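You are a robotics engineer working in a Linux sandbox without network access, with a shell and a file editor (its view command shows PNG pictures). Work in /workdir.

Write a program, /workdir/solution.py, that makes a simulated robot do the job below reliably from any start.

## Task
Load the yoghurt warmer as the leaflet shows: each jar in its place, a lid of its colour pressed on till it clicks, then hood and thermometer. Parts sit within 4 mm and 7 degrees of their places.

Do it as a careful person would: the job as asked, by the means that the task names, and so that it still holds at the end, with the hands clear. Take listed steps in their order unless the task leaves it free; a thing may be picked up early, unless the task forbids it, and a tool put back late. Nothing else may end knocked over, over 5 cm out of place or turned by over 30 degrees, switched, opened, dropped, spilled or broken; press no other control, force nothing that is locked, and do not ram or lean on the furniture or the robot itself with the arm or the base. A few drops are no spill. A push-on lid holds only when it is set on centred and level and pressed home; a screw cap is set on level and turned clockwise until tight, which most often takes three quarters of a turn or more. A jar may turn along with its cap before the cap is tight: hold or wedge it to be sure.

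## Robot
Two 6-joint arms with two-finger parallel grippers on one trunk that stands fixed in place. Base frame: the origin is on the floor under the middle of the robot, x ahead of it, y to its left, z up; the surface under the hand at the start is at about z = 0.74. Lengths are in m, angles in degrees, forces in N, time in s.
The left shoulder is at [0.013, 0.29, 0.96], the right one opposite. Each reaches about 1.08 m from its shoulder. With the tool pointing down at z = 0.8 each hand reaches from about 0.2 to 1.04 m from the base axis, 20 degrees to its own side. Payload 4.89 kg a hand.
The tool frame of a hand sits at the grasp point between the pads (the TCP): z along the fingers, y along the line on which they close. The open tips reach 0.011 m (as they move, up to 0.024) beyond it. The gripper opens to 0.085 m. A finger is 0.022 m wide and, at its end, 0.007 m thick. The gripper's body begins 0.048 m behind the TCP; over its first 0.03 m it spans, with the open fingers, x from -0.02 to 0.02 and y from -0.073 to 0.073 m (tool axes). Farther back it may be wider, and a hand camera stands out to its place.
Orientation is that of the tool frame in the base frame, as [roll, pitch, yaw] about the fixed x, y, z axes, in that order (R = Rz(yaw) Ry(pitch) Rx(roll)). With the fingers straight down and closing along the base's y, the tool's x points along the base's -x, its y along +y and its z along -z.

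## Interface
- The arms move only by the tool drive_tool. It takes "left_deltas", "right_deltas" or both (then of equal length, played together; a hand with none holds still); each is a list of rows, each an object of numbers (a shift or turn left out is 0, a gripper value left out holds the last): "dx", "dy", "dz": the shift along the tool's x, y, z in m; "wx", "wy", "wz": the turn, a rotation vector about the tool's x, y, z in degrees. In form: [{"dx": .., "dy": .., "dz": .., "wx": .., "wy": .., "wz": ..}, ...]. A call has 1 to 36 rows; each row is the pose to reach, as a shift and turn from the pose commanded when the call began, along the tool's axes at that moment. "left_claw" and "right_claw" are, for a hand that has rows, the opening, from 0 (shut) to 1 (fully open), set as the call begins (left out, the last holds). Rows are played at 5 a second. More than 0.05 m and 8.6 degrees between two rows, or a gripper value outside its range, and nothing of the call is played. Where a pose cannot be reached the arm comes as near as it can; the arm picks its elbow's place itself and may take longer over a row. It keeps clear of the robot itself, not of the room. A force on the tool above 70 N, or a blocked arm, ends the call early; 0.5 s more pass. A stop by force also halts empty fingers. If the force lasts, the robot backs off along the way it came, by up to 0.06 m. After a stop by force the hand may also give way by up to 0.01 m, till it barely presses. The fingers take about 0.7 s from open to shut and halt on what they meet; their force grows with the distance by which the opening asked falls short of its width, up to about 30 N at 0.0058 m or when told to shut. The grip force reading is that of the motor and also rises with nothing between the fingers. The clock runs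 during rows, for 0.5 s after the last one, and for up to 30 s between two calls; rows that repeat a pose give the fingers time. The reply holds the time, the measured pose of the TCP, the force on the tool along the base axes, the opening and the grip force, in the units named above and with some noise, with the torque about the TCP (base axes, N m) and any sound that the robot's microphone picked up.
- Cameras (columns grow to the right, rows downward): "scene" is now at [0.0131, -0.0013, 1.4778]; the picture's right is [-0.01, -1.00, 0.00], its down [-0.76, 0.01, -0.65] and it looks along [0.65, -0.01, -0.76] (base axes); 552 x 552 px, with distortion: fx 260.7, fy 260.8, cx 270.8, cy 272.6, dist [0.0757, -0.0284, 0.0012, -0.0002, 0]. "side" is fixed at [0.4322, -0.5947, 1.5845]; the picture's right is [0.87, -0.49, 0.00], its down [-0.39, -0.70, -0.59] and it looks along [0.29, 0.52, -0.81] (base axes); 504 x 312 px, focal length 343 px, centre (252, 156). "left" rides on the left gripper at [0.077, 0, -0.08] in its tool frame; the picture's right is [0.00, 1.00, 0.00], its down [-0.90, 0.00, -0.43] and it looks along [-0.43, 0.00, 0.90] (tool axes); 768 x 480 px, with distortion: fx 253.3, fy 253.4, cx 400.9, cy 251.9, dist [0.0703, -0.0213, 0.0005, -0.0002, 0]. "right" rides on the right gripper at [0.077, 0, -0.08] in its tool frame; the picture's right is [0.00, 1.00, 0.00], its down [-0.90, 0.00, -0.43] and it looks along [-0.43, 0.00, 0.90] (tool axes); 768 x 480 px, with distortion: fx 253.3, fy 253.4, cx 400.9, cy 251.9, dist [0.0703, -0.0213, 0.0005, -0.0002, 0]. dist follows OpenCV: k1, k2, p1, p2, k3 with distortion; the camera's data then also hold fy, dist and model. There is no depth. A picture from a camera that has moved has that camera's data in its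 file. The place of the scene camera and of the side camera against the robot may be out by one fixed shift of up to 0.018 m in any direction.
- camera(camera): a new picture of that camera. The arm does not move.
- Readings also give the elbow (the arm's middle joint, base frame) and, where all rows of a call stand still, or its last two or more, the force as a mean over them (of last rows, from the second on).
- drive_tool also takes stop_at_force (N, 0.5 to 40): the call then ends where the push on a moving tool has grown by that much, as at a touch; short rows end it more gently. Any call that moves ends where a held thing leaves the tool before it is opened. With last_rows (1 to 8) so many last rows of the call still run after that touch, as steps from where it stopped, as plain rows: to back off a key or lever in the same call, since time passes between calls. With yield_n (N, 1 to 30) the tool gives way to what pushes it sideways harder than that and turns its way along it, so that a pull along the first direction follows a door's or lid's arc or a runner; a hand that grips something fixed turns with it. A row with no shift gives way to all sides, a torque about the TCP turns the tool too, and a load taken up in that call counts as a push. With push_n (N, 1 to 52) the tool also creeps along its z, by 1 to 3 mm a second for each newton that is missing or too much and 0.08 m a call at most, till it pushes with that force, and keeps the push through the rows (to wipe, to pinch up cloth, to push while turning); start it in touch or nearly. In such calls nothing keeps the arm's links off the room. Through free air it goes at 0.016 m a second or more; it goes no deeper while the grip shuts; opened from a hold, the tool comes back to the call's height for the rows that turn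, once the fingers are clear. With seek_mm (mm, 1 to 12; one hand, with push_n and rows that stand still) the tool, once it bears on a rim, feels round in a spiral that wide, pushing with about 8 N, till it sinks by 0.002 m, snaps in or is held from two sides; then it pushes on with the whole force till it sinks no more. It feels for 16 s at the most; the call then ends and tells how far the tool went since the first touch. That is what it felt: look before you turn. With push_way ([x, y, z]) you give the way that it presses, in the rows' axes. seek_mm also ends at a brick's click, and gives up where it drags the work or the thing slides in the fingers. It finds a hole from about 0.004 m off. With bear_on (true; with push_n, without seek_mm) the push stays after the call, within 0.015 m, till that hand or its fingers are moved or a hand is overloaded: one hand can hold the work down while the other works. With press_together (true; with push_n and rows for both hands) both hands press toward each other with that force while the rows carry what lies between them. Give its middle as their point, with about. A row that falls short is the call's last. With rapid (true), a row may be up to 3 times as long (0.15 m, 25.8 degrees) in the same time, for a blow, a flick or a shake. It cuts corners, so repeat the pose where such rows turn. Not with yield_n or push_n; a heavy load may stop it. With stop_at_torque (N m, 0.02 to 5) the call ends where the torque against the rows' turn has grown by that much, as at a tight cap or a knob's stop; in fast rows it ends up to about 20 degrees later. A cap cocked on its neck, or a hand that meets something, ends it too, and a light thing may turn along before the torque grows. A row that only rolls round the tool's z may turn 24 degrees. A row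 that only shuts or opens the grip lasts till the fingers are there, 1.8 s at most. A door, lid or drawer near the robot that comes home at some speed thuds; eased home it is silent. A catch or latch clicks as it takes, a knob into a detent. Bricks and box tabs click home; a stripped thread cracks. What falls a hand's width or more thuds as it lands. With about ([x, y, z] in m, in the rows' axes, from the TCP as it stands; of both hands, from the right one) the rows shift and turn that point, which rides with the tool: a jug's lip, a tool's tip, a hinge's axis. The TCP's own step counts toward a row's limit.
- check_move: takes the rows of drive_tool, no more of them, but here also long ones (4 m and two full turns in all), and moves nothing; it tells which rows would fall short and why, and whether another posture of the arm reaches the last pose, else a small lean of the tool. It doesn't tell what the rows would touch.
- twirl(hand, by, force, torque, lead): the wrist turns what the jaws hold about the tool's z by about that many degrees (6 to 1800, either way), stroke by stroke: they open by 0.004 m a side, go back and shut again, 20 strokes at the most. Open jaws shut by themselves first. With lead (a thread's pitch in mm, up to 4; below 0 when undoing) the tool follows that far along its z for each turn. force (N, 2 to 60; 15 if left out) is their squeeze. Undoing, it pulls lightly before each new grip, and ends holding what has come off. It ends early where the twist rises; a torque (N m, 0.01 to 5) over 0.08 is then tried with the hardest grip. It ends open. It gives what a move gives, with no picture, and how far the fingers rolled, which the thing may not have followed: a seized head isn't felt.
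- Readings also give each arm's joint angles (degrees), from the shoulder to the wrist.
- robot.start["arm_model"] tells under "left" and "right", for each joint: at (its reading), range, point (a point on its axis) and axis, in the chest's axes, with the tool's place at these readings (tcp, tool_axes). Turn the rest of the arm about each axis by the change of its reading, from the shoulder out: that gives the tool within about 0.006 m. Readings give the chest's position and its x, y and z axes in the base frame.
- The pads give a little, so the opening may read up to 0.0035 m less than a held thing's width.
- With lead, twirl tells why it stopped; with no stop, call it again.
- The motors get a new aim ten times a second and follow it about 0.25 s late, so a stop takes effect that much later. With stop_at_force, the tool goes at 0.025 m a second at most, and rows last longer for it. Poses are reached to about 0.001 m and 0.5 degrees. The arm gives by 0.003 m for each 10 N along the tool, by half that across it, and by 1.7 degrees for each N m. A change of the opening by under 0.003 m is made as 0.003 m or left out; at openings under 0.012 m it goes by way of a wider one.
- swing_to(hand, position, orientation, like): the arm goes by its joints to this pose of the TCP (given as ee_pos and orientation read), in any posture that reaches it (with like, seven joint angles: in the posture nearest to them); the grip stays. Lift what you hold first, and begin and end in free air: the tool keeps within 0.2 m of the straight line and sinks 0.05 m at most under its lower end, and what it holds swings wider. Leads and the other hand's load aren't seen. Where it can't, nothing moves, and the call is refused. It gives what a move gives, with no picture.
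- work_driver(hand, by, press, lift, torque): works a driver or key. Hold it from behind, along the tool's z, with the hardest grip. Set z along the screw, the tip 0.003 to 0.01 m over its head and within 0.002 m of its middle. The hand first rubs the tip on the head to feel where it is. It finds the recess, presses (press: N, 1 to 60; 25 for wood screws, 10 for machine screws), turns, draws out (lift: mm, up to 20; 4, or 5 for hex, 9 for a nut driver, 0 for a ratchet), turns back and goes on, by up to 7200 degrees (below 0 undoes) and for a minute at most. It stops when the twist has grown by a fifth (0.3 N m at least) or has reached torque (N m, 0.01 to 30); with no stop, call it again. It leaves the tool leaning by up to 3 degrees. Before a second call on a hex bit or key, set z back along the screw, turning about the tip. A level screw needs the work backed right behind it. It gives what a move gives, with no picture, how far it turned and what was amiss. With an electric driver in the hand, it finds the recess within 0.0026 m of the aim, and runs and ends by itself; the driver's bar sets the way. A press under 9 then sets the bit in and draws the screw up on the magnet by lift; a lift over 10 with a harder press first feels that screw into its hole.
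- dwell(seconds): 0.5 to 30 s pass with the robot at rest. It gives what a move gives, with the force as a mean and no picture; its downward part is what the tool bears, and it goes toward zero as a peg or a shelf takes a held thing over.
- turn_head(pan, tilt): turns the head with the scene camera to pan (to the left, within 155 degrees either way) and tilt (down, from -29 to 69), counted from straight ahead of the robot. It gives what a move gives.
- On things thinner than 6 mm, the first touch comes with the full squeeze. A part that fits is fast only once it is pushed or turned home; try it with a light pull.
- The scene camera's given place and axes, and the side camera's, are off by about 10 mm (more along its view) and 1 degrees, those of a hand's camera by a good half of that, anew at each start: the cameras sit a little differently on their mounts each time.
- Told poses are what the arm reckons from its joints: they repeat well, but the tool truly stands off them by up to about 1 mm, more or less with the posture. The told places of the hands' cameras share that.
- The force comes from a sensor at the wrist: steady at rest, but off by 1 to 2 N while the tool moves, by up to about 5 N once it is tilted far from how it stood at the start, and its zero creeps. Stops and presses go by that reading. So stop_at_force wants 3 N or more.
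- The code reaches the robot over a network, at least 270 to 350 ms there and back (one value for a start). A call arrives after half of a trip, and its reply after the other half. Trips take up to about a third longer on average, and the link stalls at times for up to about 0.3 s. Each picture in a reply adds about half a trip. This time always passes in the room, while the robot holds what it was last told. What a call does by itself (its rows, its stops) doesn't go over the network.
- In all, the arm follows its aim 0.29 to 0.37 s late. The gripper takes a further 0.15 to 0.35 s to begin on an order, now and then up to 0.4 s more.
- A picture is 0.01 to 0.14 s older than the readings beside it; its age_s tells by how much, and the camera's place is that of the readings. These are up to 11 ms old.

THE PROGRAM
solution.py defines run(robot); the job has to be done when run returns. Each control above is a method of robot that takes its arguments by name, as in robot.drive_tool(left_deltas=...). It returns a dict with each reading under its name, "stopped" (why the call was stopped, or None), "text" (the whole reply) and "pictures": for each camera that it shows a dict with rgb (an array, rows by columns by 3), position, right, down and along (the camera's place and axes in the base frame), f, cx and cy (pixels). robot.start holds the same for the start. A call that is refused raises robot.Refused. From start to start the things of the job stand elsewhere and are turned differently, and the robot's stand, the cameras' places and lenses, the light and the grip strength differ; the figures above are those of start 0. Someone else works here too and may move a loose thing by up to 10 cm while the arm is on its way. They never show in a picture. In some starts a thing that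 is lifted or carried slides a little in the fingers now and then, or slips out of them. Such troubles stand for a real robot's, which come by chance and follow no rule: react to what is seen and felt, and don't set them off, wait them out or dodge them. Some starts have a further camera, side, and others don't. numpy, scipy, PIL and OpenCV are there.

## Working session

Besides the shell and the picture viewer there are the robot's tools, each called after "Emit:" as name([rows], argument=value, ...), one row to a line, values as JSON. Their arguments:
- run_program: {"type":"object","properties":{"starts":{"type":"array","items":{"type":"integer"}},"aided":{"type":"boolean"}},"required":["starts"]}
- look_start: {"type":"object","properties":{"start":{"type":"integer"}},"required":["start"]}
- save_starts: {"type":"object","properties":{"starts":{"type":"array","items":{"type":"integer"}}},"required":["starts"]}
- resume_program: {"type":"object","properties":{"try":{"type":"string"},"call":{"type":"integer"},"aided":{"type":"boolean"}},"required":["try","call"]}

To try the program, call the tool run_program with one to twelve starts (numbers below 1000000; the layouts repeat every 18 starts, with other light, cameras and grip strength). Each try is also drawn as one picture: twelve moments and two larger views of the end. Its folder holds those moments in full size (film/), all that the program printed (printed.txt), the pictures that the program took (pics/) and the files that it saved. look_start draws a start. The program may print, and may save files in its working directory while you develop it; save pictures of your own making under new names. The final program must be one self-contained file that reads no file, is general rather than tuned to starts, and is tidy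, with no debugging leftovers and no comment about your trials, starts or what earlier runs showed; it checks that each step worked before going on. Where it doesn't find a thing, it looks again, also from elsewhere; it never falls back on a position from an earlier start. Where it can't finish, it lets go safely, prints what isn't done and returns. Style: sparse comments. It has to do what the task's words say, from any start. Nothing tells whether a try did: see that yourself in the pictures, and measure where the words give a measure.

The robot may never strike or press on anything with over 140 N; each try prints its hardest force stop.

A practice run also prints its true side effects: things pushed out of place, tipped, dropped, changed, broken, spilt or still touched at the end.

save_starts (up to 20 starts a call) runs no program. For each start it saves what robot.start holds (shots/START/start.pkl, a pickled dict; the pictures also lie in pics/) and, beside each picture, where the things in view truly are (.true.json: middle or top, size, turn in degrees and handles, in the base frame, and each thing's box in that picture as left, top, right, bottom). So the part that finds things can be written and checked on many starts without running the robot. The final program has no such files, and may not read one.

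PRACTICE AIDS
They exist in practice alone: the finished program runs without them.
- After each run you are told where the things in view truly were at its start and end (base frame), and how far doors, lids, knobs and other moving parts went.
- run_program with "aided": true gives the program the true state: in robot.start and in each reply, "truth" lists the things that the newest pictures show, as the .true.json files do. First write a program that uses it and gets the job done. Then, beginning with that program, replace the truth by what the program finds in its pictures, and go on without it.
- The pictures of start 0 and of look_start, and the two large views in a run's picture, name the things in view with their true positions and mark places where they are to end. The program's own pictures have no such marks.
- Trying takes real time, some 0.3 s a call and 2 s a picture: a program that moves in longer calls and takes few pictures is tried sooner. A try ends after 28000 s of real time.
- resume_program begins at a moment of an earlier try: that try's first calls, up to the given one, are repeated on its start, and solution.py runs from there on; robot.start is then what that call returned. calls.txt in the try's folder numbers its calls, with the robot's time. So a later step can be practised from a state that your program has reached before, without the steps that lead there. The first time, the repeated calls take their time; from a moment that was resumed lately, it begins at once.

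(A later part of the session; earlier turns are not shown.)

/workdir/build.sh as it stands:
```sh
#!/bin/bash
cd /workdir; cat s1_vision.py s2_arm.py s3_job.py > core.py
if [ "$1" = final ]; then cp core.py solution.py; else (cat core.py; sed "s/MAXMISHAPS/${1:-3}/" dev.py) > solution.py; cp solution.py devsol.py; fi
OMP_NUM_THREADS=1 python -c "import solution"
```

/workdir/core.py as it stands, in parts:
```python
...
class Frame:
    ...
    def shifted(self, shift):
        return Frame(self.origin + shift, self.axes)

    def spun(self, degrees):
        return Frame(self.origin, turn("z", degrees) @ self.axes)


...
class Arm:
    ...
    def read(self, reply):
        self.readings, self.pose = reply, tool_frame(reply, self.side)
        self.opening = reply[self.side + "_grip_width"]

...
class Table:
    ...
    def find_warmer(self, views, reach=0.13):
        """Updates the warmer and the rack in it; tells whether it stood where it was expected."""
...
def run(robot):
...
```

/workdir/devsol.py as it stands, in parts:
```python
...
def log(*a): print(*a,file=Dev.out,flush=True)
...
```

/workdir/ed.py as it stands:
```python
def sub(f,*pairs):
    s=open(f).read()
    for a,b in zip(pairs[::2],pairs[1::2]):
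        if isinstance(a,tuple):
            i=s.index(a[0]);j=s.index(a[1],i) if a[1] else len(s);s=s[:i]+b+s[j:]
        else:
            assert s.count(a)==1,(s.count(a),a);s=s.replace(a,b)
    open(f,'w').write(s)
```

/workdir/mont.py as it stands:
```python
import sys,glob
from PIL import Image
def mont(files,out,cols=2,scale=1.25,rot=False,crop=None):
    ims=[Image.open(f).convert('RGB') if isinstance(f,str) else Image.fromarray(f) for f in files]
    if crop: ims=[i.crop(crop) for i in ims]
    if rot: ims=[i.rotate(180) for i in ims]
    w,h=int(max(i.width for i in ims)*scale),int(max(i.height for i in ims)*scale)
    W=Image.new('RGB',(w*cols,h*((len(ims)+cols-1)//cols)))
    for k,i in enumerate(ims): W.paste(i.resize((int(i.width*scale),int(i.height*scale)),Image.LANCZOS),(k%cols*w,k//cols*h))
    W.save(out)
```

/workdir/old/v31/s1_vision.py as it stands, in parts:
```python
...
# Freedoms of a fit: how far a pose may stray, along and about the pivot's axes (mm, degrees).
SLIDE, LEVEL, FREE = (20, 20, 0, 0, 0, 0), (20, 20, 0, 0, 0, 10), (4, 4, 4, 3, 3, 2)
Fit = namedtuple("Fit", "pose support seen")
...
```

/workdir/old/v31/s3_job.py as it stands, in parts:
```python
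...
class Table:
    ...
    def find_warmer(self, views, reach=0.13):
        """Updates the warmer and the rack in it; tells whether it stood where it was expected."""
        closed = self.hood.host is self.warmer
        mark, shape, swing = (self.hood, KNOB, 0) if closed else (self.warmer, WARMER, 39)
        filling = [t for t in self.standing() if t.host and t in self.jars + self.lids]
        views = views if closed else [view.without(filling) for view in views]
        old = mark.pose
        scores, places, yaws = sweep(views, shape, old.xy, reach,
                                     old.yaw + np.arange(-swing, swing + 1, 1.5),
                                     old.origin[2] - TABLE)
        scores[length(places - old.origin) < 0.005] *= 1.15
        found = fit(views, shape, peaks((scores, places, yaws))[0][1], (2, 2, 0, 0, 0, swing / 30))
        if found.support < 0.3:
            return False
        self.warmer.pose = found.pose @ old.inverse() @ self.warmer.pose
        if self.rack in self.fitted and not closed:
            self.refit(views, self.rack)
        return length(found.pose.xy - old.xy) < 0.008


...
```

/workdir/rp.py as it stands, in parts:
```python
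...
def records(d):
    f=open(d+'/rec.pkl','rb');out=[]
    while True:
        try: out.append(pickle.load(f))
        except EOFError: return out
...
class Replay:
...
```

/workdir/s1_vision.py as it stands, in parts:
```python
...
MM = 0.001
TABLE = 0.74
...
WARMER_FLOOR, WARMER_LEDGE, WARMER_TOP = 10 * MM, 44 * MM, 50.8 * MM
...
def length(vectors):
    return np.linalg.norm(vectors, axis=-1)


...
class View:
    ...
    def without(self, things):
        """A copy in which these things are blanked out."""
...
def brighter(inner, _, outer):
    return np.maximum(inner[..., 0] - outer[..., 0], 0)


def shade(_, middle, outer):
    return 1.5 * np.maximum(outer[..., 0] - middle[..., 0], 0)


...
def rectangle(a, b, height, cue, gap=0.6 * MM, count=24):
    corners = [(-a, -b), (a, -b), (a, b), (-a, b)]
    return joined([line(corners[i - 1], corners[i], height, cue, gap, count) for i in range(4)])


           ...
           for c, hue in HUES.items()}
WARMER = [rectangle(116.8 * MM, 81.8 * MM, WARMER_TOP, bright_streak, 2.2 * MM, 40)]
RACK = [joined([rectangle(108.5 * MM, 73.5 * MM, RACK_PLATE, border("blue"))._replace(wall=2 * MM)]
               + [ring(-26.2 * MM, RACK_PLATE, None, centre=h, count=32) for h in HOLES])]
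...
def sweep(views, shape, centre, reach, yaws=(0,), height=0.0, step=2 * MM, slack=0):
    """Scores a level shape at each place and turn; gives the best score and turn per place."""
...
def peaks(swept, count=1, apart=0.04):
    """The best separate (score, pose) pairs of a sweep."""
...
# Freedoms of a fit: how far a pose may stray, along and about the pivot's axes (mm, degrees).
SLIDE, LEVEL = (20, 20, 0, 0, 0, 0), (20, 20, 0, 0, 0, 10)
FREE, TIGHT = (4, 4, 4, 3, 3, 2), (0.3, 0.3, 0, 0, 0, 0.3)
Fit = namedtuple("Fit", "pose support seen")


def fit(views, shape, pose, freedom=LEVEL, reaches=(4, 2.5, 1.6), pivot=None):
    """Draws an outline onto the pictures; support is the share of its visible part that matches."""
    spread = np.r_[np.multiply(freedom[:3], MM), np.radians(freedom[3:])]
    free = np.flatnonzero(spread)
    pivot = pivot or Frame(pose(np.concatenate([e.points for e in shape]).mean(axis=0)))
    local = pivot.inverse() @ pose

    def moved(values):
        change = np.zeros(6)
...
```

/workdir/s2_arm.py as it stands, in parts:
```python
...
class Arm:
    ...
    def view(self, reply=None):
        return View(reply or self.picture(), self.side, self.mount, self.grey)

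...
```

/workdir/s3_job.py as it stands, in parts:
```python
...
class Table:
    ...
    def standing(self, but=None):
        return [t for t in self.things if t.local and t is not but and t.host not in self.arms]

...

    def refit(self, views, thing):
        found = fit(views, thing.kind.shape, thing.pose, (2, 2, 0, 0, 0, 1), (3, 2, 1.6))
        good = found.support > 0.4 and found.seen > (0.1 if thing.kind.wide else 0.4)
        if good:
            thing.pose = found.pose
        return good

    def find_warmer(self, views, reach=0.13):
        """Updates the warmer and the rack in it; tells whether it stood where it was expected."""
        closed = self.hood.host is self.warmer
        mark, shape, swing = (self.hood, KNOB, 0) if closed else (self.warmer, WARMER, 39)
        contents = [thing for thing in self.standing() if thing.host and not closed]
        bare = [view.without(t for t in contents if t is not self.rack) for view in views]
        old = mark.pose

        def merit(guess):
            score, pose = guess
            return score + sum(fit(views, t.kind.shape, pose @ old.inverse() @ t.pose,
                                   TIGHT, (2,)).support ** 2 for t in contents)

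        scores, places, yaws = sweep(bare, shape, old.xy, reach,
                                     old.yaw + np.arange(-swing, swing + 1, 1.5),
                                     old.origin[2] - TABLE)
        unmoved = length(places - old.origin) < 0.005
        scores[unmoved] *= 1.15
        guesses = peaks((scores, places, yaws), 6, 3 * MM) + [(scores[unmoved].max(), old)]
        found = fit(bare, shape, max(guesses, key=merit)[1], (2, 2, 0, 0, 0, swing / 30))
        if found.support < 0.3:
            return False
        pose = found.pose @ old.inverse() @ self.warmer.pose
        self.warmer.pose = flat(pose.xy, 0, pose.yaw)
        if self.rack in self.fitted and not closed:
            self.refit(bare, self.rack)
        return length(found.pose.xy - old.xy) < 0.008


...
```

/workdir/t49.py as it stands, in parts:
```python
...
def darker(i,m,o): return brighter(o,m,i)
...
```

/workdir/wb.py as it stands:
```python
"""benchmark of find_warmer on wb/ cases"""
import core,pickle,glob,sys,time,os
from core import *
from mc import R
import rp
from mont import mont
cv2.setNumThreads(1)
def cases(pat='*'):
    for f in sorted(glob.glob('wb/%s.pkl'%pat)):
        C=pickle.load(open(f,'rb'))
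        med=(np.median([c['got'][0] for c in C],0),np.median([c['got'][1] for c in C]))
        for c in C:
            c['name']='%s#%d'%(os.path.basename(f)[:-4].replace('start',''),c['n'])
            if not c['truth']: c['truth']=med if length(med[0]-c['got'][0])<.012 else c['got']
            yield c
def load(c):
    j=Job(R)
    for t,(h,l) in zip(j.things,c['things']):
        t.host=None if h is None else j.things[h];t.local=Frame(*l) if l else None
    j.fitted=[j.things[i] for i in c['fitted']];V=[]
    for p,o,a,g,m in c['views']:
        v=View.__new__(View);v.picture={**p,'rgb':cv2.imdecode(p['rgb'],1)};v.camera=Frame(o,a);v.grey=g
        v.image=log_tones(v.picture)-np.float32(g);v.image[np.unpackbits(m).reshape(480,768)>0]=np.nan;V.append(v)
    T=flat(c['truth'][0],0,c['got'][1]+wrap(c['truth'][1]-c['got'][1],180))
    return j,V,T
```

```bash
cd /workdir && cat > t50.py <<'E'
import pickle,numpy as np,sys
np.set_printoptions(precision=2,suppress=True,linewidth=170)
O=sum((pickle.load(open('/tmp/t49_%d.pkl'%k,'rb')) for k in (0,1)),[])
def rep(name,err):
    print('%-28s'%name,' | '.join('%s '%nm+'/'.join('%d'%sum(err(o)>2.5 for o in O if o[1]==nm and sel(o)) for sel in (lambda o:o[2]>4,lambda o:o[2]<4 and o[3]==0,lambda o:o[2]<4 and o[3]>0)) for nm in ('rec','3mm','moved','pitch')))
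rep('all',lambda o:9);rep('current',lambda o:o[5]);rep('oracle',lambda o:o[4][:,5].min())
def rule(f):
    def err(o):
        r=o[4];return r[np.argmax(f(r[:,0],r[:,1],r[:,2],np.arange(len(r))==0)),5]
    return err
for nm in ('s*(1+.15*o)','p','p+.05*o','p*v','p*v*(1+.15*o)','p*p*v*(1+.15*o)','s*p*(1+.15*o)','s*p*p*(1+.2*o)','s*p*p*(1+.5*o)','s+p+.05*o','s+p+.1*o'):
    rep(nm,rule(eval('lambda s,p,v,o:'+nm)))
e=rule(lambda s,p,v,o:s+p+.05*o)
for o in O:
    if o[1] in('rec','3mm') and e(o)>2.5: print(o[:4]);print(o[4][:5])
E
python t50.py | head -70
```

```text
all                          rec 6/16/191 | 3mm 6/16/191 | moved 6/16/191 | pitch 6/16/191
current                      rec 0/5/0 | 3mm 0/3/6 | moved 0/3/15 | pitch 0/4/25
oracle                       rec 0/0/0 | 3mm 0/0/0 | moved 0/0/4 | pitch 0/0/2
s*(1+.15*o)                  rec 0/3/2 | 3mm 0/1/6 | moved 0/1/14 | pitch 0/2/14
p                            rec 0/0/2 | 3mm 0/0/1 | moved 0/0/5 | pitch 0/0/4
p+.05*o                      rec 0/0/0 | 3mm 0/0/0 | moved 0/0/5 | pitch 0/0/5
p*v                          rec 0/0/22 | 3mm 0/0/22 | moved 0/0/23 | pitch 0/0/23
p*v*(1+.15*o)                rec 0/2/20 | 3mm 0/1/20 | moved 0/0/23 | pitch 0/0/23
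p*p*v*(1+.15*o)              rec 0/0/11 | 3mm 0/0/10 | moved 0/0/18 | pitch 0/0/16
s*p*(1+.15*o)                rec 0/0/1 | 3mm 0/1/1 | moved 0/0/4 | pitch 0/0/3
s*p*p*(1+.2*o)               rec 0/0/1 | 3mm 0/0/1 | moved 0/0/4 | pitch 0/0/3
s*p*p*(1+.5*o)               rec 0/0/1 | 3mm 0/1/1 | moved 0/0/4 | pitch 0/0/4
s+p+.05*o                    rec 0/0/0 | 3mm 0/0/0 | moved 0/0/4 | pitch 0/0/4
s+p+.1*o                     rec 0/0/0 | 3mm 0/1/0 | moved 0/0/4 | pitch 0/0/4
```

```bash
cd /workdir && python - <<'E'
from ed import sub
sub('s1_vision.py',
'''WARMER = [rectangle(116.8 * MM, 81.8 * MM, WARMER_TOP, bright_streak, 2.2 * MM, 40)]
''','''WARMER = [rectangle(116.6 * MM, 81.6 * MM, WARMER_TOP, bright_streak, 2.2 * MM, 40),
          rectangle(109.6 * MM, 74.6 * MM, WARMER_LEDGE, darker, 1.5 * MM, 40)]
''',
'''def shade(_, middle, outer):''','''def darker(inner, middle, outer):
    return brighter(outer, middle, inner)


def shade(_, middle, outer):''',
'''SLIDE, LEVEL = (20, 20, 0, 0, 0, 0), (20, 20, 0, 0, 0, 10)
FREE, TIGHT = (4, 4, 4, 3, 3, 2), (0.3, 0.3, 0, 0, 0, 0.3)
''','''SLIDE, FREE = (20, 20, 0, 0, 0, 0), (4, 4, 4, 3, 3, 2)
''',
'def fit(views, shape, pose, freedom=LEVEL, reaches','def fit(views, shape, pose, freedom, reaches')
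sub('s3_job.py',
('    def refit(self, views, thing):','        good = found.support'),
'''    def fittings(self, host):
        """The outlines of all that is fitted on a thing, in its frame."""
        return [edge._replace(points=part.local(edge.points),
                              normals=edge.normals @ part.local.axes.T)
                for part in self.standing() if part.host is host
                for edge in (part.kind.in_hand or part.kind.shape) + self.fittings(part)]

    def refit(self, views, thing):
        shape = thing.kind.shape + self.fittings(thing)
        found = fit(views, shape, thing.pose, (2, 2, 0, 0, 0, 1), (3, 2, 1.6))
''',
('        contents = [thing for thing in self.standing() if thing.host and not closed]','        if found.support < 0.3:'),
'''        whole = shape if closed else shape + self.fittings(mark)
        inside = [t for t in self.jars + self.lids if t.host in self.things and not closed]
        bare = [view.without(inside) for view in views]
        old, freedom = mark.pose, (2, 2, 0, 0, 0, swing / 30)
        scores, places, yaws = sweep(bare, shape, old.xy, reach,
                                     old.yaw + np.arange(-swing, swing + 1, 1.5),
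                                     old.origin[2] - TABLE)
        unmoved = scores[length(places - old.origin) < 4 * MM].max() + 0.05, old
        guesses = [(score, fit(views, whole, pose, freedom, (4, 2.5)))
                   for score, pose in [unmoved, *peaks((scores, places, yaws), 8, 5 * MM)]]
        _, best = max(guesses, key=lambda guess: guess[0] + guess[1].support)
        found = fit(bare, shape, best.pose, freedom, (2.5, 1.6))
''',
'self.refit(bare, self.rack)','self.refit(views, self.rack)')
E
sed -i 's/in_hand/silhouette/g' s2_arm.py s3_job.py; grep -n "LEVEL\|TIGHT\|in_hand" s?_*.py dev.py inject.py; cat t40.py; ./build.sh 6
```

```text
"""replay recorded runs with the current dev build; list find_warmer errors"""
import rp,sys,os,re,importlib
for d in sys.argv[1:]:
    import devsol;importlib.reload(devsol)
    try: devsol.run(rp.Replay('runs/'+d),False)
    except BaseException as e: print(type(e))
    for f in ('runs/'+d+'/log.txt','/tmp/replay%d.txt'%os.getpid()):
        s=open(f).read();E=[max(abs(float(x)) for x in m.split()[:2]) for m in re.findall(r'find_warmer \w+ err \[(.*?)\]',s)]
        print(d,re.findall(r'#(\d+)',s)[-1],s.count('find_warmer False'),s.count('MOVED'),sorted(E)[-6:],re.findall(r'cpu\d+',s)[-1])
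```

```bash
cd /workdir && cat > t40.py <<'E'
"""replay recorded runs with the current dev build; list find_warmer errors"""
import rp,sys,os,re,importlib,shutil
for d in sys.argv[1:]:
    import devsol;importlib.reload(devsol)
    try: devsol.run(rp.Replay('runs/'+d),False)
    except BaseException as e: print(type(e))
    shutil.copy('/tmp/replay%d.txt'%os.getpid(),'/tmp/re_%s.txt'%d)
    for f in ('runs/'+d+'/log.txt','/tmp/replay%d.txt'%os.getpid()):
        s=open(f).read();E=lambda p:sorted(max(abs(float(x)) for x in m.split()[:2]) for m in re.findall(p+r'.*? err \[(.*?)\]',s))
        print(d,re.findall(r'#(\d+)',s)[-1],s.count('find_warmer False'),re.findall(r'warmer \[.*?\]',s)[0],'W',E('find_warmer')[-5:],'R',E(r'refit \w+ rack')[-5:],s.count('refit False'),re.findall(r'cpu\d+',s)[-1],flush=True)
E
export OMP_NUM_THREADS=1; python t40.py 032_start42 040_start18 039_start54 > /tmp/a.txt 2>&1 & python t40.py 032_start46 040_start24 > /tmp/b.txt 2>&1; wait; grep -h "^0" /tmp/a.txt /tmp/b.txt
```

```text
032_start42 360 0 warmer [838 125 176] W [0.8, 0.8, 0.8, 0.8, 2.1] R [1.2, 1.2, 1.2, 1.3, 2.5] 7 cpu56
032_start46 346 0 warmer [836 166  92] W [0.9, 1.1, 1.2, 1.4, 2.0] R [1.1, 1.6, 1.7, 1.7, 2.1] 8 cpu57
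```

```bash
cd /workdir && tail -5 /tmp/a.txt; tail -15 /tmp/re_032_start42.txt | cut -c1-200
```

```text
Traceback (most recent call last):
  File "/workdir/t40.py", line 10, in <module>
    print(d,re.findall(r'#(\d+)',s)[-1],s.count('find_warmer False'),re.findall(r'warmer \[.*?\]',s)[0],'W',E('find_warmer')[-5:],'R',E(r'refit \w+ rack')[-5:],s.count('refit False'),re.findall(r'cpu\d+',s)[-1],flush=True)
                                                                                                                                                                                       ~~~~~~~~~~~~~~~~~~~~~~~^^^^
IndexError: list index out of range
    r=f(self,*a,**k)
  File "/workdir/devsol.py", line 1133, in spot
    thing.pose = next(filter(None, poses), None)
                 ~~~~^^^^^^^^^^^^^^^^^^^^^^^^^^^
  File "/workdir/devsol.py", line 1129, in <genexpr>
    poses = (self.examine_thermometer(pose, self.arms)
             ~~~~~~~~~~~~~~~~~~~~~~~~^^^^^^^^^^^^^^^^^
  File "/workdir/devsol.py", line 1687, in g
    r=f(self,*a,**k)
  File "/workdir/devsol.py", line 1067, in examine_thermometer
    found = fit(views, kind.shape, pose, reaches=(3, 2, 1.6))
  File "/workdir/devsol.py", line 1705, in fit
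    r=_fit(views,shape,pose,*a,**k); d=pose.inverse()@r.pose
TypeError: fit() missing 1 required positional argument: 'freedom'
```

```bash
cd /workdir && python - <<'E'
from ed import sub
sub('s1_vision.py','SLIDE, FREE = (20, 20, 0, 0, 0, 0), (4, 4, 4, 3, 3, 2)','SLIDE, LEVEL, FREE = (20, 20, 0, 0, 0, 0), (20, 20, 0, 0, 0, 10), (4, 4, 4, 3, 3, 2)')
sub('s3_job.py','fit(views, kind.shape, pose, reaches=(3, 2, 1.6))','fit(views, kind.shape, pose, LEVEL, (3, 2, 1.6))')
E
grep -n "[ (]fit(" s?_*.py | cut -c1-150; ./build.sh 6; export OMP_NUM_THREADS=1; python t40.py 032_start42 040_start18 039_start54 > /tmp/a.txt 2>&1 & python t40.py 032_start46 040_start24 > /tmp/b.txt 2>&1; wait; grep -h "^0" /tmp/a.txt /tmp/b.txt
```

```text
s1_vision.py:404:def fit(views, shape, pose, freedom, reaches=(4, 2.5, 1.6), pivot=None):
s1_vision.py:442:    return fit([view], shape, peaks(swept)[0][1], freedom, (4, 4, 2.5, 1.6))
s3_job.py:131:        found = fit(views, kind.shape, pose, LEVEL, (3, 2, 1.6))
s3_job.py:274:        found = fit(views, shape, thing.pose, (2, 2, 0, 0, 0, 1), (3, 2, 1.6))
s3_job.py:292:        guesses = [(score, fit(views, whole, pose, freedom, (4, 2.5)))
s3_job.py:295:        found = fit(bare, shape, best.pose, freedom, (2.5, 1.6))
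s3_job.py:454:            fits.append(fit([view], kind.silhouette or kind.shape, guess, freedom, pivot=pivot))
s3_job.py:586:            found = fit([view], DIAL_FACE, face, SLIDE)
s3_job.py:589:            found = fit([view], thing.kind.shape, thing.host.pose @ seat, FREE, (5, 4, 2.5, 1.6))
032_start42 360 0 warmer [838 125 176] W [0.8, 0.8, 0.8, 0.8, 2.1] R [1.2, 1.2, 1.2, 1.3, 2.5] 7 cpu56
032_start42 70 0 warmer [838 125 176] W [0.1, 0.3] R [0.5] 0 cpu35
040_start18 513 2 warmer [750  15 176] W [1.0, 1.0, 1.2, 6.8, 11.8] R [1.1, 1.3, 1.4, 1.6, 1.8] 14 cpu110
040_start18 94 0 warmer [747  15 176] W [0.5] R [] 0 cpu69
039_start54 504 0 warmer [750  15 176] W [1.3, 1.4, 5.7, 6.6, 7.1] R [0.5, 0.5, 0.5, 0.6, 0.8] 11 cpu100
039_start54 56 0 warmer [747  12 176] W [] R [] 0 cpu99
032_start46 346 0 warmer [836 166  92] W [0.9, 1.1, 1.2, 1.4, 2.0] R [1.1, 1.6, 1.7, 1.7, 2.1] 8 cpu57
032_start46 103 0 warmer [834 166  92] W [0.7, 0.8, 0.8, 1.1, 1.3] R [0.7, 0.8, 0.8, 1.1, 1.2] 1 cpu38
040_start24 417 0 warmer [836 125 176] W [1.4, 1.5, 1.6, 2.0, 2.2] R [1.1, 1.1, 1.1, 1.2, 1.4] 10 cpu74
040_start24 88 0 warmer [836 125 176] W [1.0, 1.1, 1.3, 1.9] R [0.7, 1.1, 1.3] 0 cpu75
```

```bash
cd /workdir && for f in /tmp/re_0*.txt; do tail -2 $f | head -1 | cut -c1-100; done; cat > t51.py <<'E'
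from wb import *
rng=np.random.default_rng(5);E={}
for i,c in enumerate(cases()):
    if i%2!=int(sys.argv[1]): continue
    j,V,T=load(c);r0=j.rack.local
    stage='closed' if j.hood.host else 'far' if len(V)>4 else 'rack' if not j.rack.host else 'hood' if not j.hood.local else 'mid'
    t=rng.uniform(0,7)
    for nm,P in (('rec',j.warmer.pose),('moved',T.shifted(np.r_[np.cos(t),np.sin(t),0]*rng.uniform(.02,.1)).spun(rng.uniform(-20,20)))):
        j.warmer.pose=P;j.rack.local=r0;ok=j.find_warmer(V);e=length(j.warmer.pose.xy-T.xy)*1e3;E.setdefault((nm,stage),[]).append(e)
        if e>2.2 or (nm=='rec' and not ok): print(c['name'],nm,stage,ok,'%.1f'%e)
for k in sorted(E): print(k,len(E[k]),np.percentile(E[k],[50,90,100]))
E
export OMP_NUM_THREADS=1; python t51.py 0 >/tmp/a.txt & python t51.py 1; wait; cat /tmp/a.txt
```

```text
AssertionError: (71, 'camera', 'drive_tool')
AssertionError: (104, 'camera', 'drive_tool')
AssertionError: (57, 'camera', 'drive_tool')
AssertionError: (95, 'camera', 'drive_tool')
AssertionError: (89, 'camera', 'drive_tool')
009_2#301 rec closed False 147.8
009_2#301 moved closed False 55.9
009_2#321 rec closed False 7.2
009_2#321 moved closed False 45.6
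013_13#59 rec rack False 0.4
032_42#310 moved hood False 76.5
040_18#101 rec rack False 1.1
('moved', 'closed') 9 [ 1.5 47.6 55.9]
('moved', 'far') 2 [1.1 1.3 1.3]
('moved', 'hood') 2 [39.2 69.1 76.5]
('moved', 'mid') 93 [0.6 1.3 1.9]
('moved', 'rack') 9 [0.4 1.  1.1]
('rec', 'closed') 9 [  1.5  35.3 147.8]
('rec', 'far') 2 [1.1 1.3 1.3]
('rec', 'hood') 2 [1.3 1.7 1.8]
('rec', 'mid') 93 [0.6 1.2 1.8]
('rec', 'rack') 9 [0.4 1.  1.1]
009_2#223 moved mid True 18.8
009_2#313 rec closed False 0.4
009_2#313 moved closed False 45.6
013_11#306 rec hood False 0.7
013_11#306 moved hood False 99.3
040_0#408 moved mid False 9.2
040_24#87 rec mid True 2.2
040_24#240 moved mid False 70.2
040_24#405 rec closed True 2.2
040_24#405 moved closed False 2.3
('moved', 'closed') 9 [ 0.9 10.9 45.6]
('moved', 'far') 4 [0.5 1.1 1.3]
('moved', 'hood') 7 [ 0.7 40.3 99.3]
('moved', 'mid') 89 [ 0.5  1.2 70.2]
('moved', 'rack') 7 [0.9 1.5 1.6]
('rec', 'closed') 9 [0.8 1.9 2.2]
('rec', 'far') 4 [0.5 1.1 1.3]
('rec', 'hood') 7 [0.7 1.  1.1]
('rec', 'mid') 89 [0.5 1.1 2.2]
('rec', 'rack') 7 [0.9 1.5 1.6]
```

Emit:
run_program(starts=[54,18,42,2,13], aided=true)

```text
start 54: the program ran to its end; ended at 785 s after 327 calls; force stops 0; side effects: none; picture: runs/041_start54/film.png
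truly, at the start (base frame, m): yoghurt warmer middle [0.749, 0.014, 0.765], turned -3.0 degrees; jar rack middle [0.839, 0.419, 0.769], turned -179.0 degrees; plain yoghurt jar middle [0.971, -0.198, 0.769], turned 114.0 degrees; plain yoghurt jar middle [0.664, -0.272, 0.769], turned 151.0 degrees; pandan yoghurt jar middle [0.659, -0.437, 0.769], turned -24.0 degrees; pandan yoghurt jar middle [0.754, 0.169, 0.769], turned 2.0 degrees; taro yoghurt jar middle [0.887, -0.306, 0.769], turned -162.0 degrees; taro yoghurt jar middle [0.783, -0.254, 0.769], turned 163.0 degrees; warmer hood middle [0.608, 0.332, 0.771], turned -90.0 degrees; dial thermometer middle [0.641, -0.138, 0.758], turned -28.0 degrees; jar lid middle [0.55, -0.077, 0.746], turned -88.0 degrees; jar lid middle [0.839, -0.399, 0.746], turned -132.0 degrees; jar lid middle [0.727, -0.131, 0.746], turned 29.0 degrees; jar lid middle [0.549, -0.238, 0.746], turned -95.0 degrees; jar lid middle [0.817, -0.153, 0.746], turned 36.0 degrees; jar lid middle [0.726, -0.355, 0.746], turned 166.0 degrees
truly, at the end (base frame, m): yoghurt warmer middle [0.749, 0.015, 0.765], turned -3.0 degrees; jar rack middle [0.75, 0.014, 0.779], turned 177.0 degrees; plain yoghurt jar middle [0.68, 0.055, 0.779], turned 21.0 degrees; plain yoghurt jar middle [0.676, -0.017, 0.779], turned 177.0 degrees; pandan yoghurt jar middle [0.753, 0.051, 0.779], turned 33.0 degrees; pandan yoghurt jar middle [0.748, -0.022, 0.779], turned -47.0 degrees; taro yoghurt jar middle [0.825, 0.047, 0.779], turned -136.0 degrees; taro yoghurt jar middle [0.819, -0.027, 0.779], turned -170.0 degrees; warmer hood middle [0.748, 0.014, 0.815], turned 176.0 degrees; dial thermometer middle [0.748, 0.014, 0.824], turned 58.0 degrees;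 jar lid middle [0.68, 0.055, 0.805], turned -91.0 degrees; jar lid middle [0.676, -0.017, 0.805], turned -121.0 degrees; jar lid middle [0.748, -0.022, 0.805], turned 10.0 degrees; jar lid middle [0.753, 0.051, 0.805], turned -98.0 degrees; jar lid middle [0.825, 0.047, 0.805], turned 17.0 degrees; jar lid middle [0.819, -0.027, 0.805], turned 178.0 degrees
The warmer is loaded.

start 18: the program ran to its end; ended at 765 s after 324 calls; force stops 0; side effects: none; picture: runs/041_start18/film.png
truly, at the start (base frame, m): yoghurt warmer middle [0.749, 0.014, 0.765], turned -3.0 degrees; jar rack middle [0.839, 0.419, 0.769], turned -179.0 degrees; plain yoghurt jar middle [0.971, -0.198, 0.769], turned 114.0 degrees; plain yoghurt jar middle [0.664, -0.272, 0.769], turned 151.0 degrees; pandan yoghurt jar middle [0.659, -0.437, 0.769], turned -24.0 degrees; pandan yoghurt jar middle [0.754, 0.169, 0.769], turned 2.0 degrees; taro yoghurt jar middle [0.887, -0.306, 0.769], turned -162.0 degrees; taro yoghurt jar middle [0.783, -0.254, 0.769], turned 163.0 degrees; warmer hood middle [0.608, 0.332, 0.771], turned -90.0 degrees; dial thermometer middle [0.641, -0.138, 0.758], turned -28.0 degrees; jar lid middle [0.55, -0.077, 0.746], turned -88.0 degrees; jar lid middle [0.839, -0.399, 0.746], turned -132.0 degrees; jar lid middle [0.727, -0.131, 0.746], turned 29.0 degrees; jar lid middle [0.549, -0.238, 0.746], turned -95.0 degrees; jar lid middle [0.817, -0.153, 0.746], turned 36.0 degrees; jar lid middle [0.726, -0.355, 0.746], turned 166.0 degrees
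truly, at the end (base frame, m): yoghurt warmer middle [0.749, 0.015, 0.765], turned -3.0 degrees; jar rack middle [0.749, 0.015, 0.779], turned 176.0 degrees; plain yoghurt jar middle [0.68, 0.056, 0.779], turned 20.0 degrees; plain yoghurt jar middle [0.676, -0.017, 0.779], turned 177.0 degrees; pandan yoghurt jar middle [0.751, 0.053, 0.779], turned 48.0 degrees; pandan yoghurt jar middle [0.747, -0.022, 0.779], turned -47.0 degrees; taro yoghurt jar middle [0.824, 0.048, 0.779], turned -133.0 degrees; taro yoghurt jar middle [0.818, -0.025, 0.779], turned -171.0 degrees; warmer hood middle [0.749, 0.015, 0.815], turned 177.0 degrees; dial thermometer middle [0.749, 0.014, 0.824], turned 57.0 degrees; jar lid middle [0.68, 0.056, 0.805], turned -77.0 degrees; jar lid middle [0.676, -0.017, 0.805], turned -121.0 degrees; jar lid middle [0.747, -0.022, 0.805], turned 10.0 degrees; jar lid middle [0.751, 0.053, 0.805], turned -78.0 degrees; jar lid middle [0.824, 0.048, 0.805], turned 17.0 degrees; jar lid middle [0.818, -0.025, 0.805], turned 178.0 degrees
The warmer is loaded.

start 42: the program ran to its end; ended at 901 s after 368 calls; force stops 0; side effects: none; picture: runs/041_start42/film.png
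truly, at the start (base frame, m): yoghurt warmer middle [0.838, 0.126, 0.765], turned -4.0 degrees; jar rack middle [1.04, 0.402, 0.769], turned -4.0 degrees; plain yoghurt jar middle [1.078, -0.259, 0.769], turned 166.0 degrees; plain yoghurt jar middle [0.774, -0.03, 0.769], turned -108.0 degrees; pandan yoghurt jar middle [0.674, -0.293, 0.769], turned 71.0 degrees; pandan yoghurt jar middle [0.915, -0.147, 0.769], turned -64.0 degrees; taro yoghurt jar middle [0.982, -0.307, 0.769], turned -146.0 degrees; taro yoghurt jar middle [0.795, -0.157, 0.769], turned -111.0 degrees; warmer hood middle [0.722, 0.345, 0.771], turned -90.0 degrees; dial thermometer middle [0.896, -0.029, 0.758], turned -126.0 degrees; jar lid middle [0.692, -0.206, 0.746], turned 23.0 degrees; jar lid middle [0.833, -0.25, 0.746], turned -99.0 degrees; jar lid middle [0.693, -0.404, 0.746], turned 142.0 degrees; jar lid middle [0.835, -0.421, 0.746], turned 44.0 degrees; jar lid middle [0.674, -0.112, 0.746], turned -171.0 degrees; jar lid middle [0.682, -0.028, 0.746], turned -150.0 degrees
truly, at the end (base frame, m): yoghurt warmer middle [0.838, 0.126, 0.765], turned -4.0 degrees; jar rack middle [0.838, 0.127, 0.779], turned -4.0 degrees; plain yoghurt jar middle [0.77, 0.169, 0.779], turned 146.0 degrees; plain yoghurt jar middle [0.765, 0.096, 0.779], turned -97.0 degrees; pandan yoghurt jar middle [0.841, 0.164, 0.779], turned 37.0 degrees; pandan yoghurt jar middle [0.836, 0.09, 0.779], turned -23.0 degrees; taro yoghurt jar middle [0.908, 0.084, 0.779], turned -120.0 degrees; taro yoghurt jar middle [0.914, 0.158, 0.779], turned -115.0 degrees; warmer hood middle [0.839, 0.125, 0.815], turned 176.0 degrees; dial thermometer middle [0.838, 0.125, 0.824], turned 111.0 degrees;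 jar lid middle [0.77, 0.169, 0.805], turned 34.0 degrees; jar lid middle [0.765, 0.096, 0.805], turned -88.0 degrees; jar lid middle [0.841, 0.164, 0.805], turned -177.0 degrees; jar lid middle [0.836, 0.09, 0.805], turned 69.0 degrees; jar lid middle [0.914, 0.158, 0.805], turned -145.0 degrees; jar lid middle [0.908, 0.084, 0.805], turned -124.0 degrees
The warmer is loaded.

start 2: the program ran to its end; ended at 1088 s after 455 calls; force stops 0; side effects: none; picture: runs/041_start2/film.png
truly, at the start (base frame, m): yoghurt warmer middle [0.715, 0.13, 0.765], turned -79.0 degrees; jar rack middle [0.756, 0.4, 0.769], turned -89.0 degrees; plain yoghurt jar middle [0.613, -0.289, 0.769], turned -33.0 degrees; plain yoghurt jar middle [0.712, -0.076, 0.769], turned -118.0 degrees; pandan yoghurt jar middle [0.969, -0.07, 0.769], turned 2.0 degrees; pandan yoghurt jar middle [0.852, -0.076, 0.769], turned -159.0 degrees; taro yoghurt jar middle [0.956, -0.239, 0.769], turned 117.0 degrees; taro yoghurt jar middle [0.803, -0.209, 0.769], turned -1.0 degrees; warmer hood middle [0.566, 0.433, 0.771], turned -98.0 degrees; dial thermometer middle [0.537, 0.257, 0.758], turned -179.0 degrees; jar lid middle [0.524, 0.034, 0.746], turned 133.0 degrees; jar lid middle [0.769, -0.296, 0.746], turned -90.0 degrees; jar lid middle [0.513, -0.056, 0.746], turned 34.0 degrees; jar lid middle [0.585, -0.373, 0.746], turned 99.0 degrees; jar lid middle [0.514, -0.189, 0.746], turned 21.0 degrees; jar lid middle [0.656, -0.178, 0.746], turned -94.0 degrees
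truly, at the end (base frame, m): yoghurt warmer middle [0.715, 0.13, 0.765], turned -79.0 degrees; jar rack middle [0.716, 0.131, 0.779], turned -80.0 degrees; plain yoghurt jar middle [0.667, 0.195, 0.779], turned 8.0 degrees; plain yoghurt jar middle [0.739, 0.207, 0.779], turned -122.0 degrees; pandan yoghurt jar middle [0.68, 0.125, 0.779], turned -47.0 degrees; pandan yoghurt jar middle [0.752, 0.137, 0.779], turned -149.0 degrees; taro yoghurt jar middle [0.693, 0.054, 0.779], turned 157.0 degrees; taro yoghurt jar middle [0.765, 0.067, 0.779], turned 15.0 degrees; warmer hood middle [0.716, 0.13, 0.815], turned -79.0 degrees; dial thermometer middle [0.715, 0.13, 0.824], turned 100.0 degrees; jar lid middle [0.739, 0.207, 0.805], turned 174.0 degrees; jar lid middle [0.667, 0.195, 0.805], turned -72.0 degrees; jar lid middle [0.752, 0.137, 0.805], turned 29.0 degrees; jar lid middle [0.68, 0.125, 0.805], turned 124.0 degrees; jar lid middle [0.765, 0.067, 0.805], turned 37.0 degrees; jar lid middle [0.693, 0.054, 0.805], turned -99.0 degrees
Setback: the fingers missed the purple jar.
Setback: something is in the way of the white jar.
The warmer is loaded.

start 13: the program ran to its end; ended at 817 s after 338 calls; force stops 0; side effects: none; picture: runs/041_start13/film.png
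truly, at the start (base frame, m): yoghurt warmer middle [0.679, 0.192, 0.765], turned -94.0 degrees; jar rack middle [0.771, 0.482, 0.769], turned -81.0 degrees; plain yoghurt jar middle [0.734, -0.057, 0.769], turned 28.0 degrees; plain yoghurt jar middle [0.83, 0.131, 0.769], turned -160.0 degrees; pandan yoghurt jar middle [0.649, -0.355, 0.769], turned 97.0 degrees; pandan yoghurt jar middle [1.003, -0.166, 0.769], turned 46.0 degrees; taro yoghurt jar middle [0.745, -0.166, 0.769], turned 104.0 degrees; taro yoghurt jar middle [0.638, -0.109, 0.769], turned 115.0 degrees; warmer hood middle [0.568, 0.522, 0.771], turned 93.0 degrees; dial thermometer middle [0.487, 0.217, 0.758], turned 21.0 degrees; jar lid middle [0.746, -0.28, 0.746], turned 62.0 degrees; jar lid middle [0.541, -0.155, 0.746], turned -81.0 degrees; jar lid middle [0.609, 0.021, 0.746], turned -4.0 degrees; jar lid middle [0.518, -0.027, 0.746], turned 33.0 degrees; jar lid middle [0.515, 0.097, 0.746], turned -151.0 degrees; jar lid middle [0.582, -0.243, 0.746], turned -15.0 degrees
truly, at the end (base frame, m): yoghurt warmer middle [0.679, 0.192, 0.765], turned -94.0 degrees; jar rack middle [0.679, 0.193, 0.779], turned -94.0 degrees; plain yoghurt jar middle [0.721, 0.262, 0.779], turned 10.0 degrees; plain yoghurt jar middle [0.648, 0.268, 0.779], turned -179.0 degrees; pandan yoghurt jar middle [0.716, 0.191, 0.779], turned 93.0 degrees; pandan yoghurt jar middle [0.643, 0.195, 0.779], turned 28.0 degrees; taro yoghurt jar middle [0.637, 0.124, 0.779], turned 130.0 degrees; taro yoghurt jar middle [0.712, 0.119, 0.779], turned 111.0 degrees; warmer hood middle [0.679, 0.193, 0.815], turned 86.0 degrees; dial thermometer middle [0.68, 0.192, 0.824], turned 82.0 degrees; jar lid middle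 [0.648, 0.268, 0.805], turned 88.0 degrees; jar lid middle [0.721, 0.262, 0.805], turned -70.0 degrees; jar lid middle [0.643, 0.195, 0.805], turned 22.0 degrees; jar lid middle [0.716, 0.191, 0.805], turned 44.0 degrees; jar lid middle [0.712, 0.119, 0.805], turned -144.0 degrees; jar lid middle [0.637, 0.124, 0.805], turned -4.0 degrees
The warmer is loaded.
```

```bash
cd /workdir; cat > werr.py <<'E'
import re,sys,glob
for f in sorted(glob.glob('runs/%s_*/log.txt'%sys.argv[1])):
    s=open(f).read();E=lambda p:sorted(max(abs(float(x)) for x in m.split()[:2]) for m in re.findall(p+r'.*? err \[(.*?)\]',s))
    print(f[5:-8],re.findall(r'#(\d+)',s)[-1],s.count('find_warmer False'),'W',E('find_warmer')[-4:],'R',E(r'refit \w+ rack')[-4:],'J',E(r'refit \w+ \w+ jar')[-3:],s.count('refit False'),re.findall(r'cpu\d+',s)[-1],re.findall('MISHAP (.*)',s))
E
python werr.py 041
```

```text
041_start13 338 0 W [1.2, 1.2, 1.3, 1.3] R [0.7, 0.8, 1.1, 1.8] J [1.2, 1.4, 1.4] 3 cpu62 []
041_start18 324 0 W [0.7, 0.8, 0.9, 1.1] R [1.3, 1.3, 1.6, 1.7] J [1.2, 1.3, 1.4] 6 cpu64 []
041_start2 455 0 W [1.0, 1.1, 1.5, 1.6] R [1.3, 1.3, 1.4, 1.5] J [1.0, 1.5, 1.9] 9 cpu122 ['the fingers missed the purple jar', 'something is in the way of the white jar']
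041_start42 368 0 W [0.7, 0.7, 0.9, 1.0] R [0.8, 0.8, 1.0, 1.3] J [0.9, 1.0, 1.6] 6 cpu59 []
041_start54 327 0 W [0.6, 0.6, 1.1, 1.7] R [0.7, 0.7, 0.8, 0.8] J [0.7, 0.9, 1.0] 6 cpu62 []
```

```bash
cd /workdir && mkdir -p old/v41 && cp s?_*.py old/v41/; cat > why.py <<'E'
"""why.py BATCH: for each mishap, which things truly moved around it"""
import rp,re,sys,glob,numpy as np
for d in sorted(glob.glob('runs/%s_*'%sys.argv[1])):
    s=open(d+'/log.txt').read();M=[(int(re.findall(r'#(\d+)',s[:m.start()])[-1]),m.group(1)) for m in re.finditer('MISHAP (.*)',s)]
    if not M: continue
    R=rp.records(d);P=[n for n in range(1,len(R)) if R[n][0]=='camera']
    for n,msg in M:
        before=[t for k in P if k<=n and (k<40 or k<n-12) for t in R[k][2]['truth']];out={}
        for k in [k for k in P if k>n][:12]:
            for t in R[k][2]['truth']:
                e=min([np.linalg.norm(np.subtract(t['centre'],b['centre'])) for b in before if b['name']==t['name']] or [0])
                if e>.006 and not (abs(t['centre'][2]-.779)<.002 or abs(t['centre'][2]-.805)<.002): out[t['name']]='%s %dmm tilt%d'%(t['centre'],e*1e3,t['tilt'])
        print(d[5:],n,msg,'=>',out)
E
python why.py 041
```

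```text
041_start2 85 the fingers missed the purple jar => {'taro yoghurt jar': '[0.877, -0.169, 0.769] 84mm tilt0'}
041_start2 164 something is in the way of the white jar => {}
```

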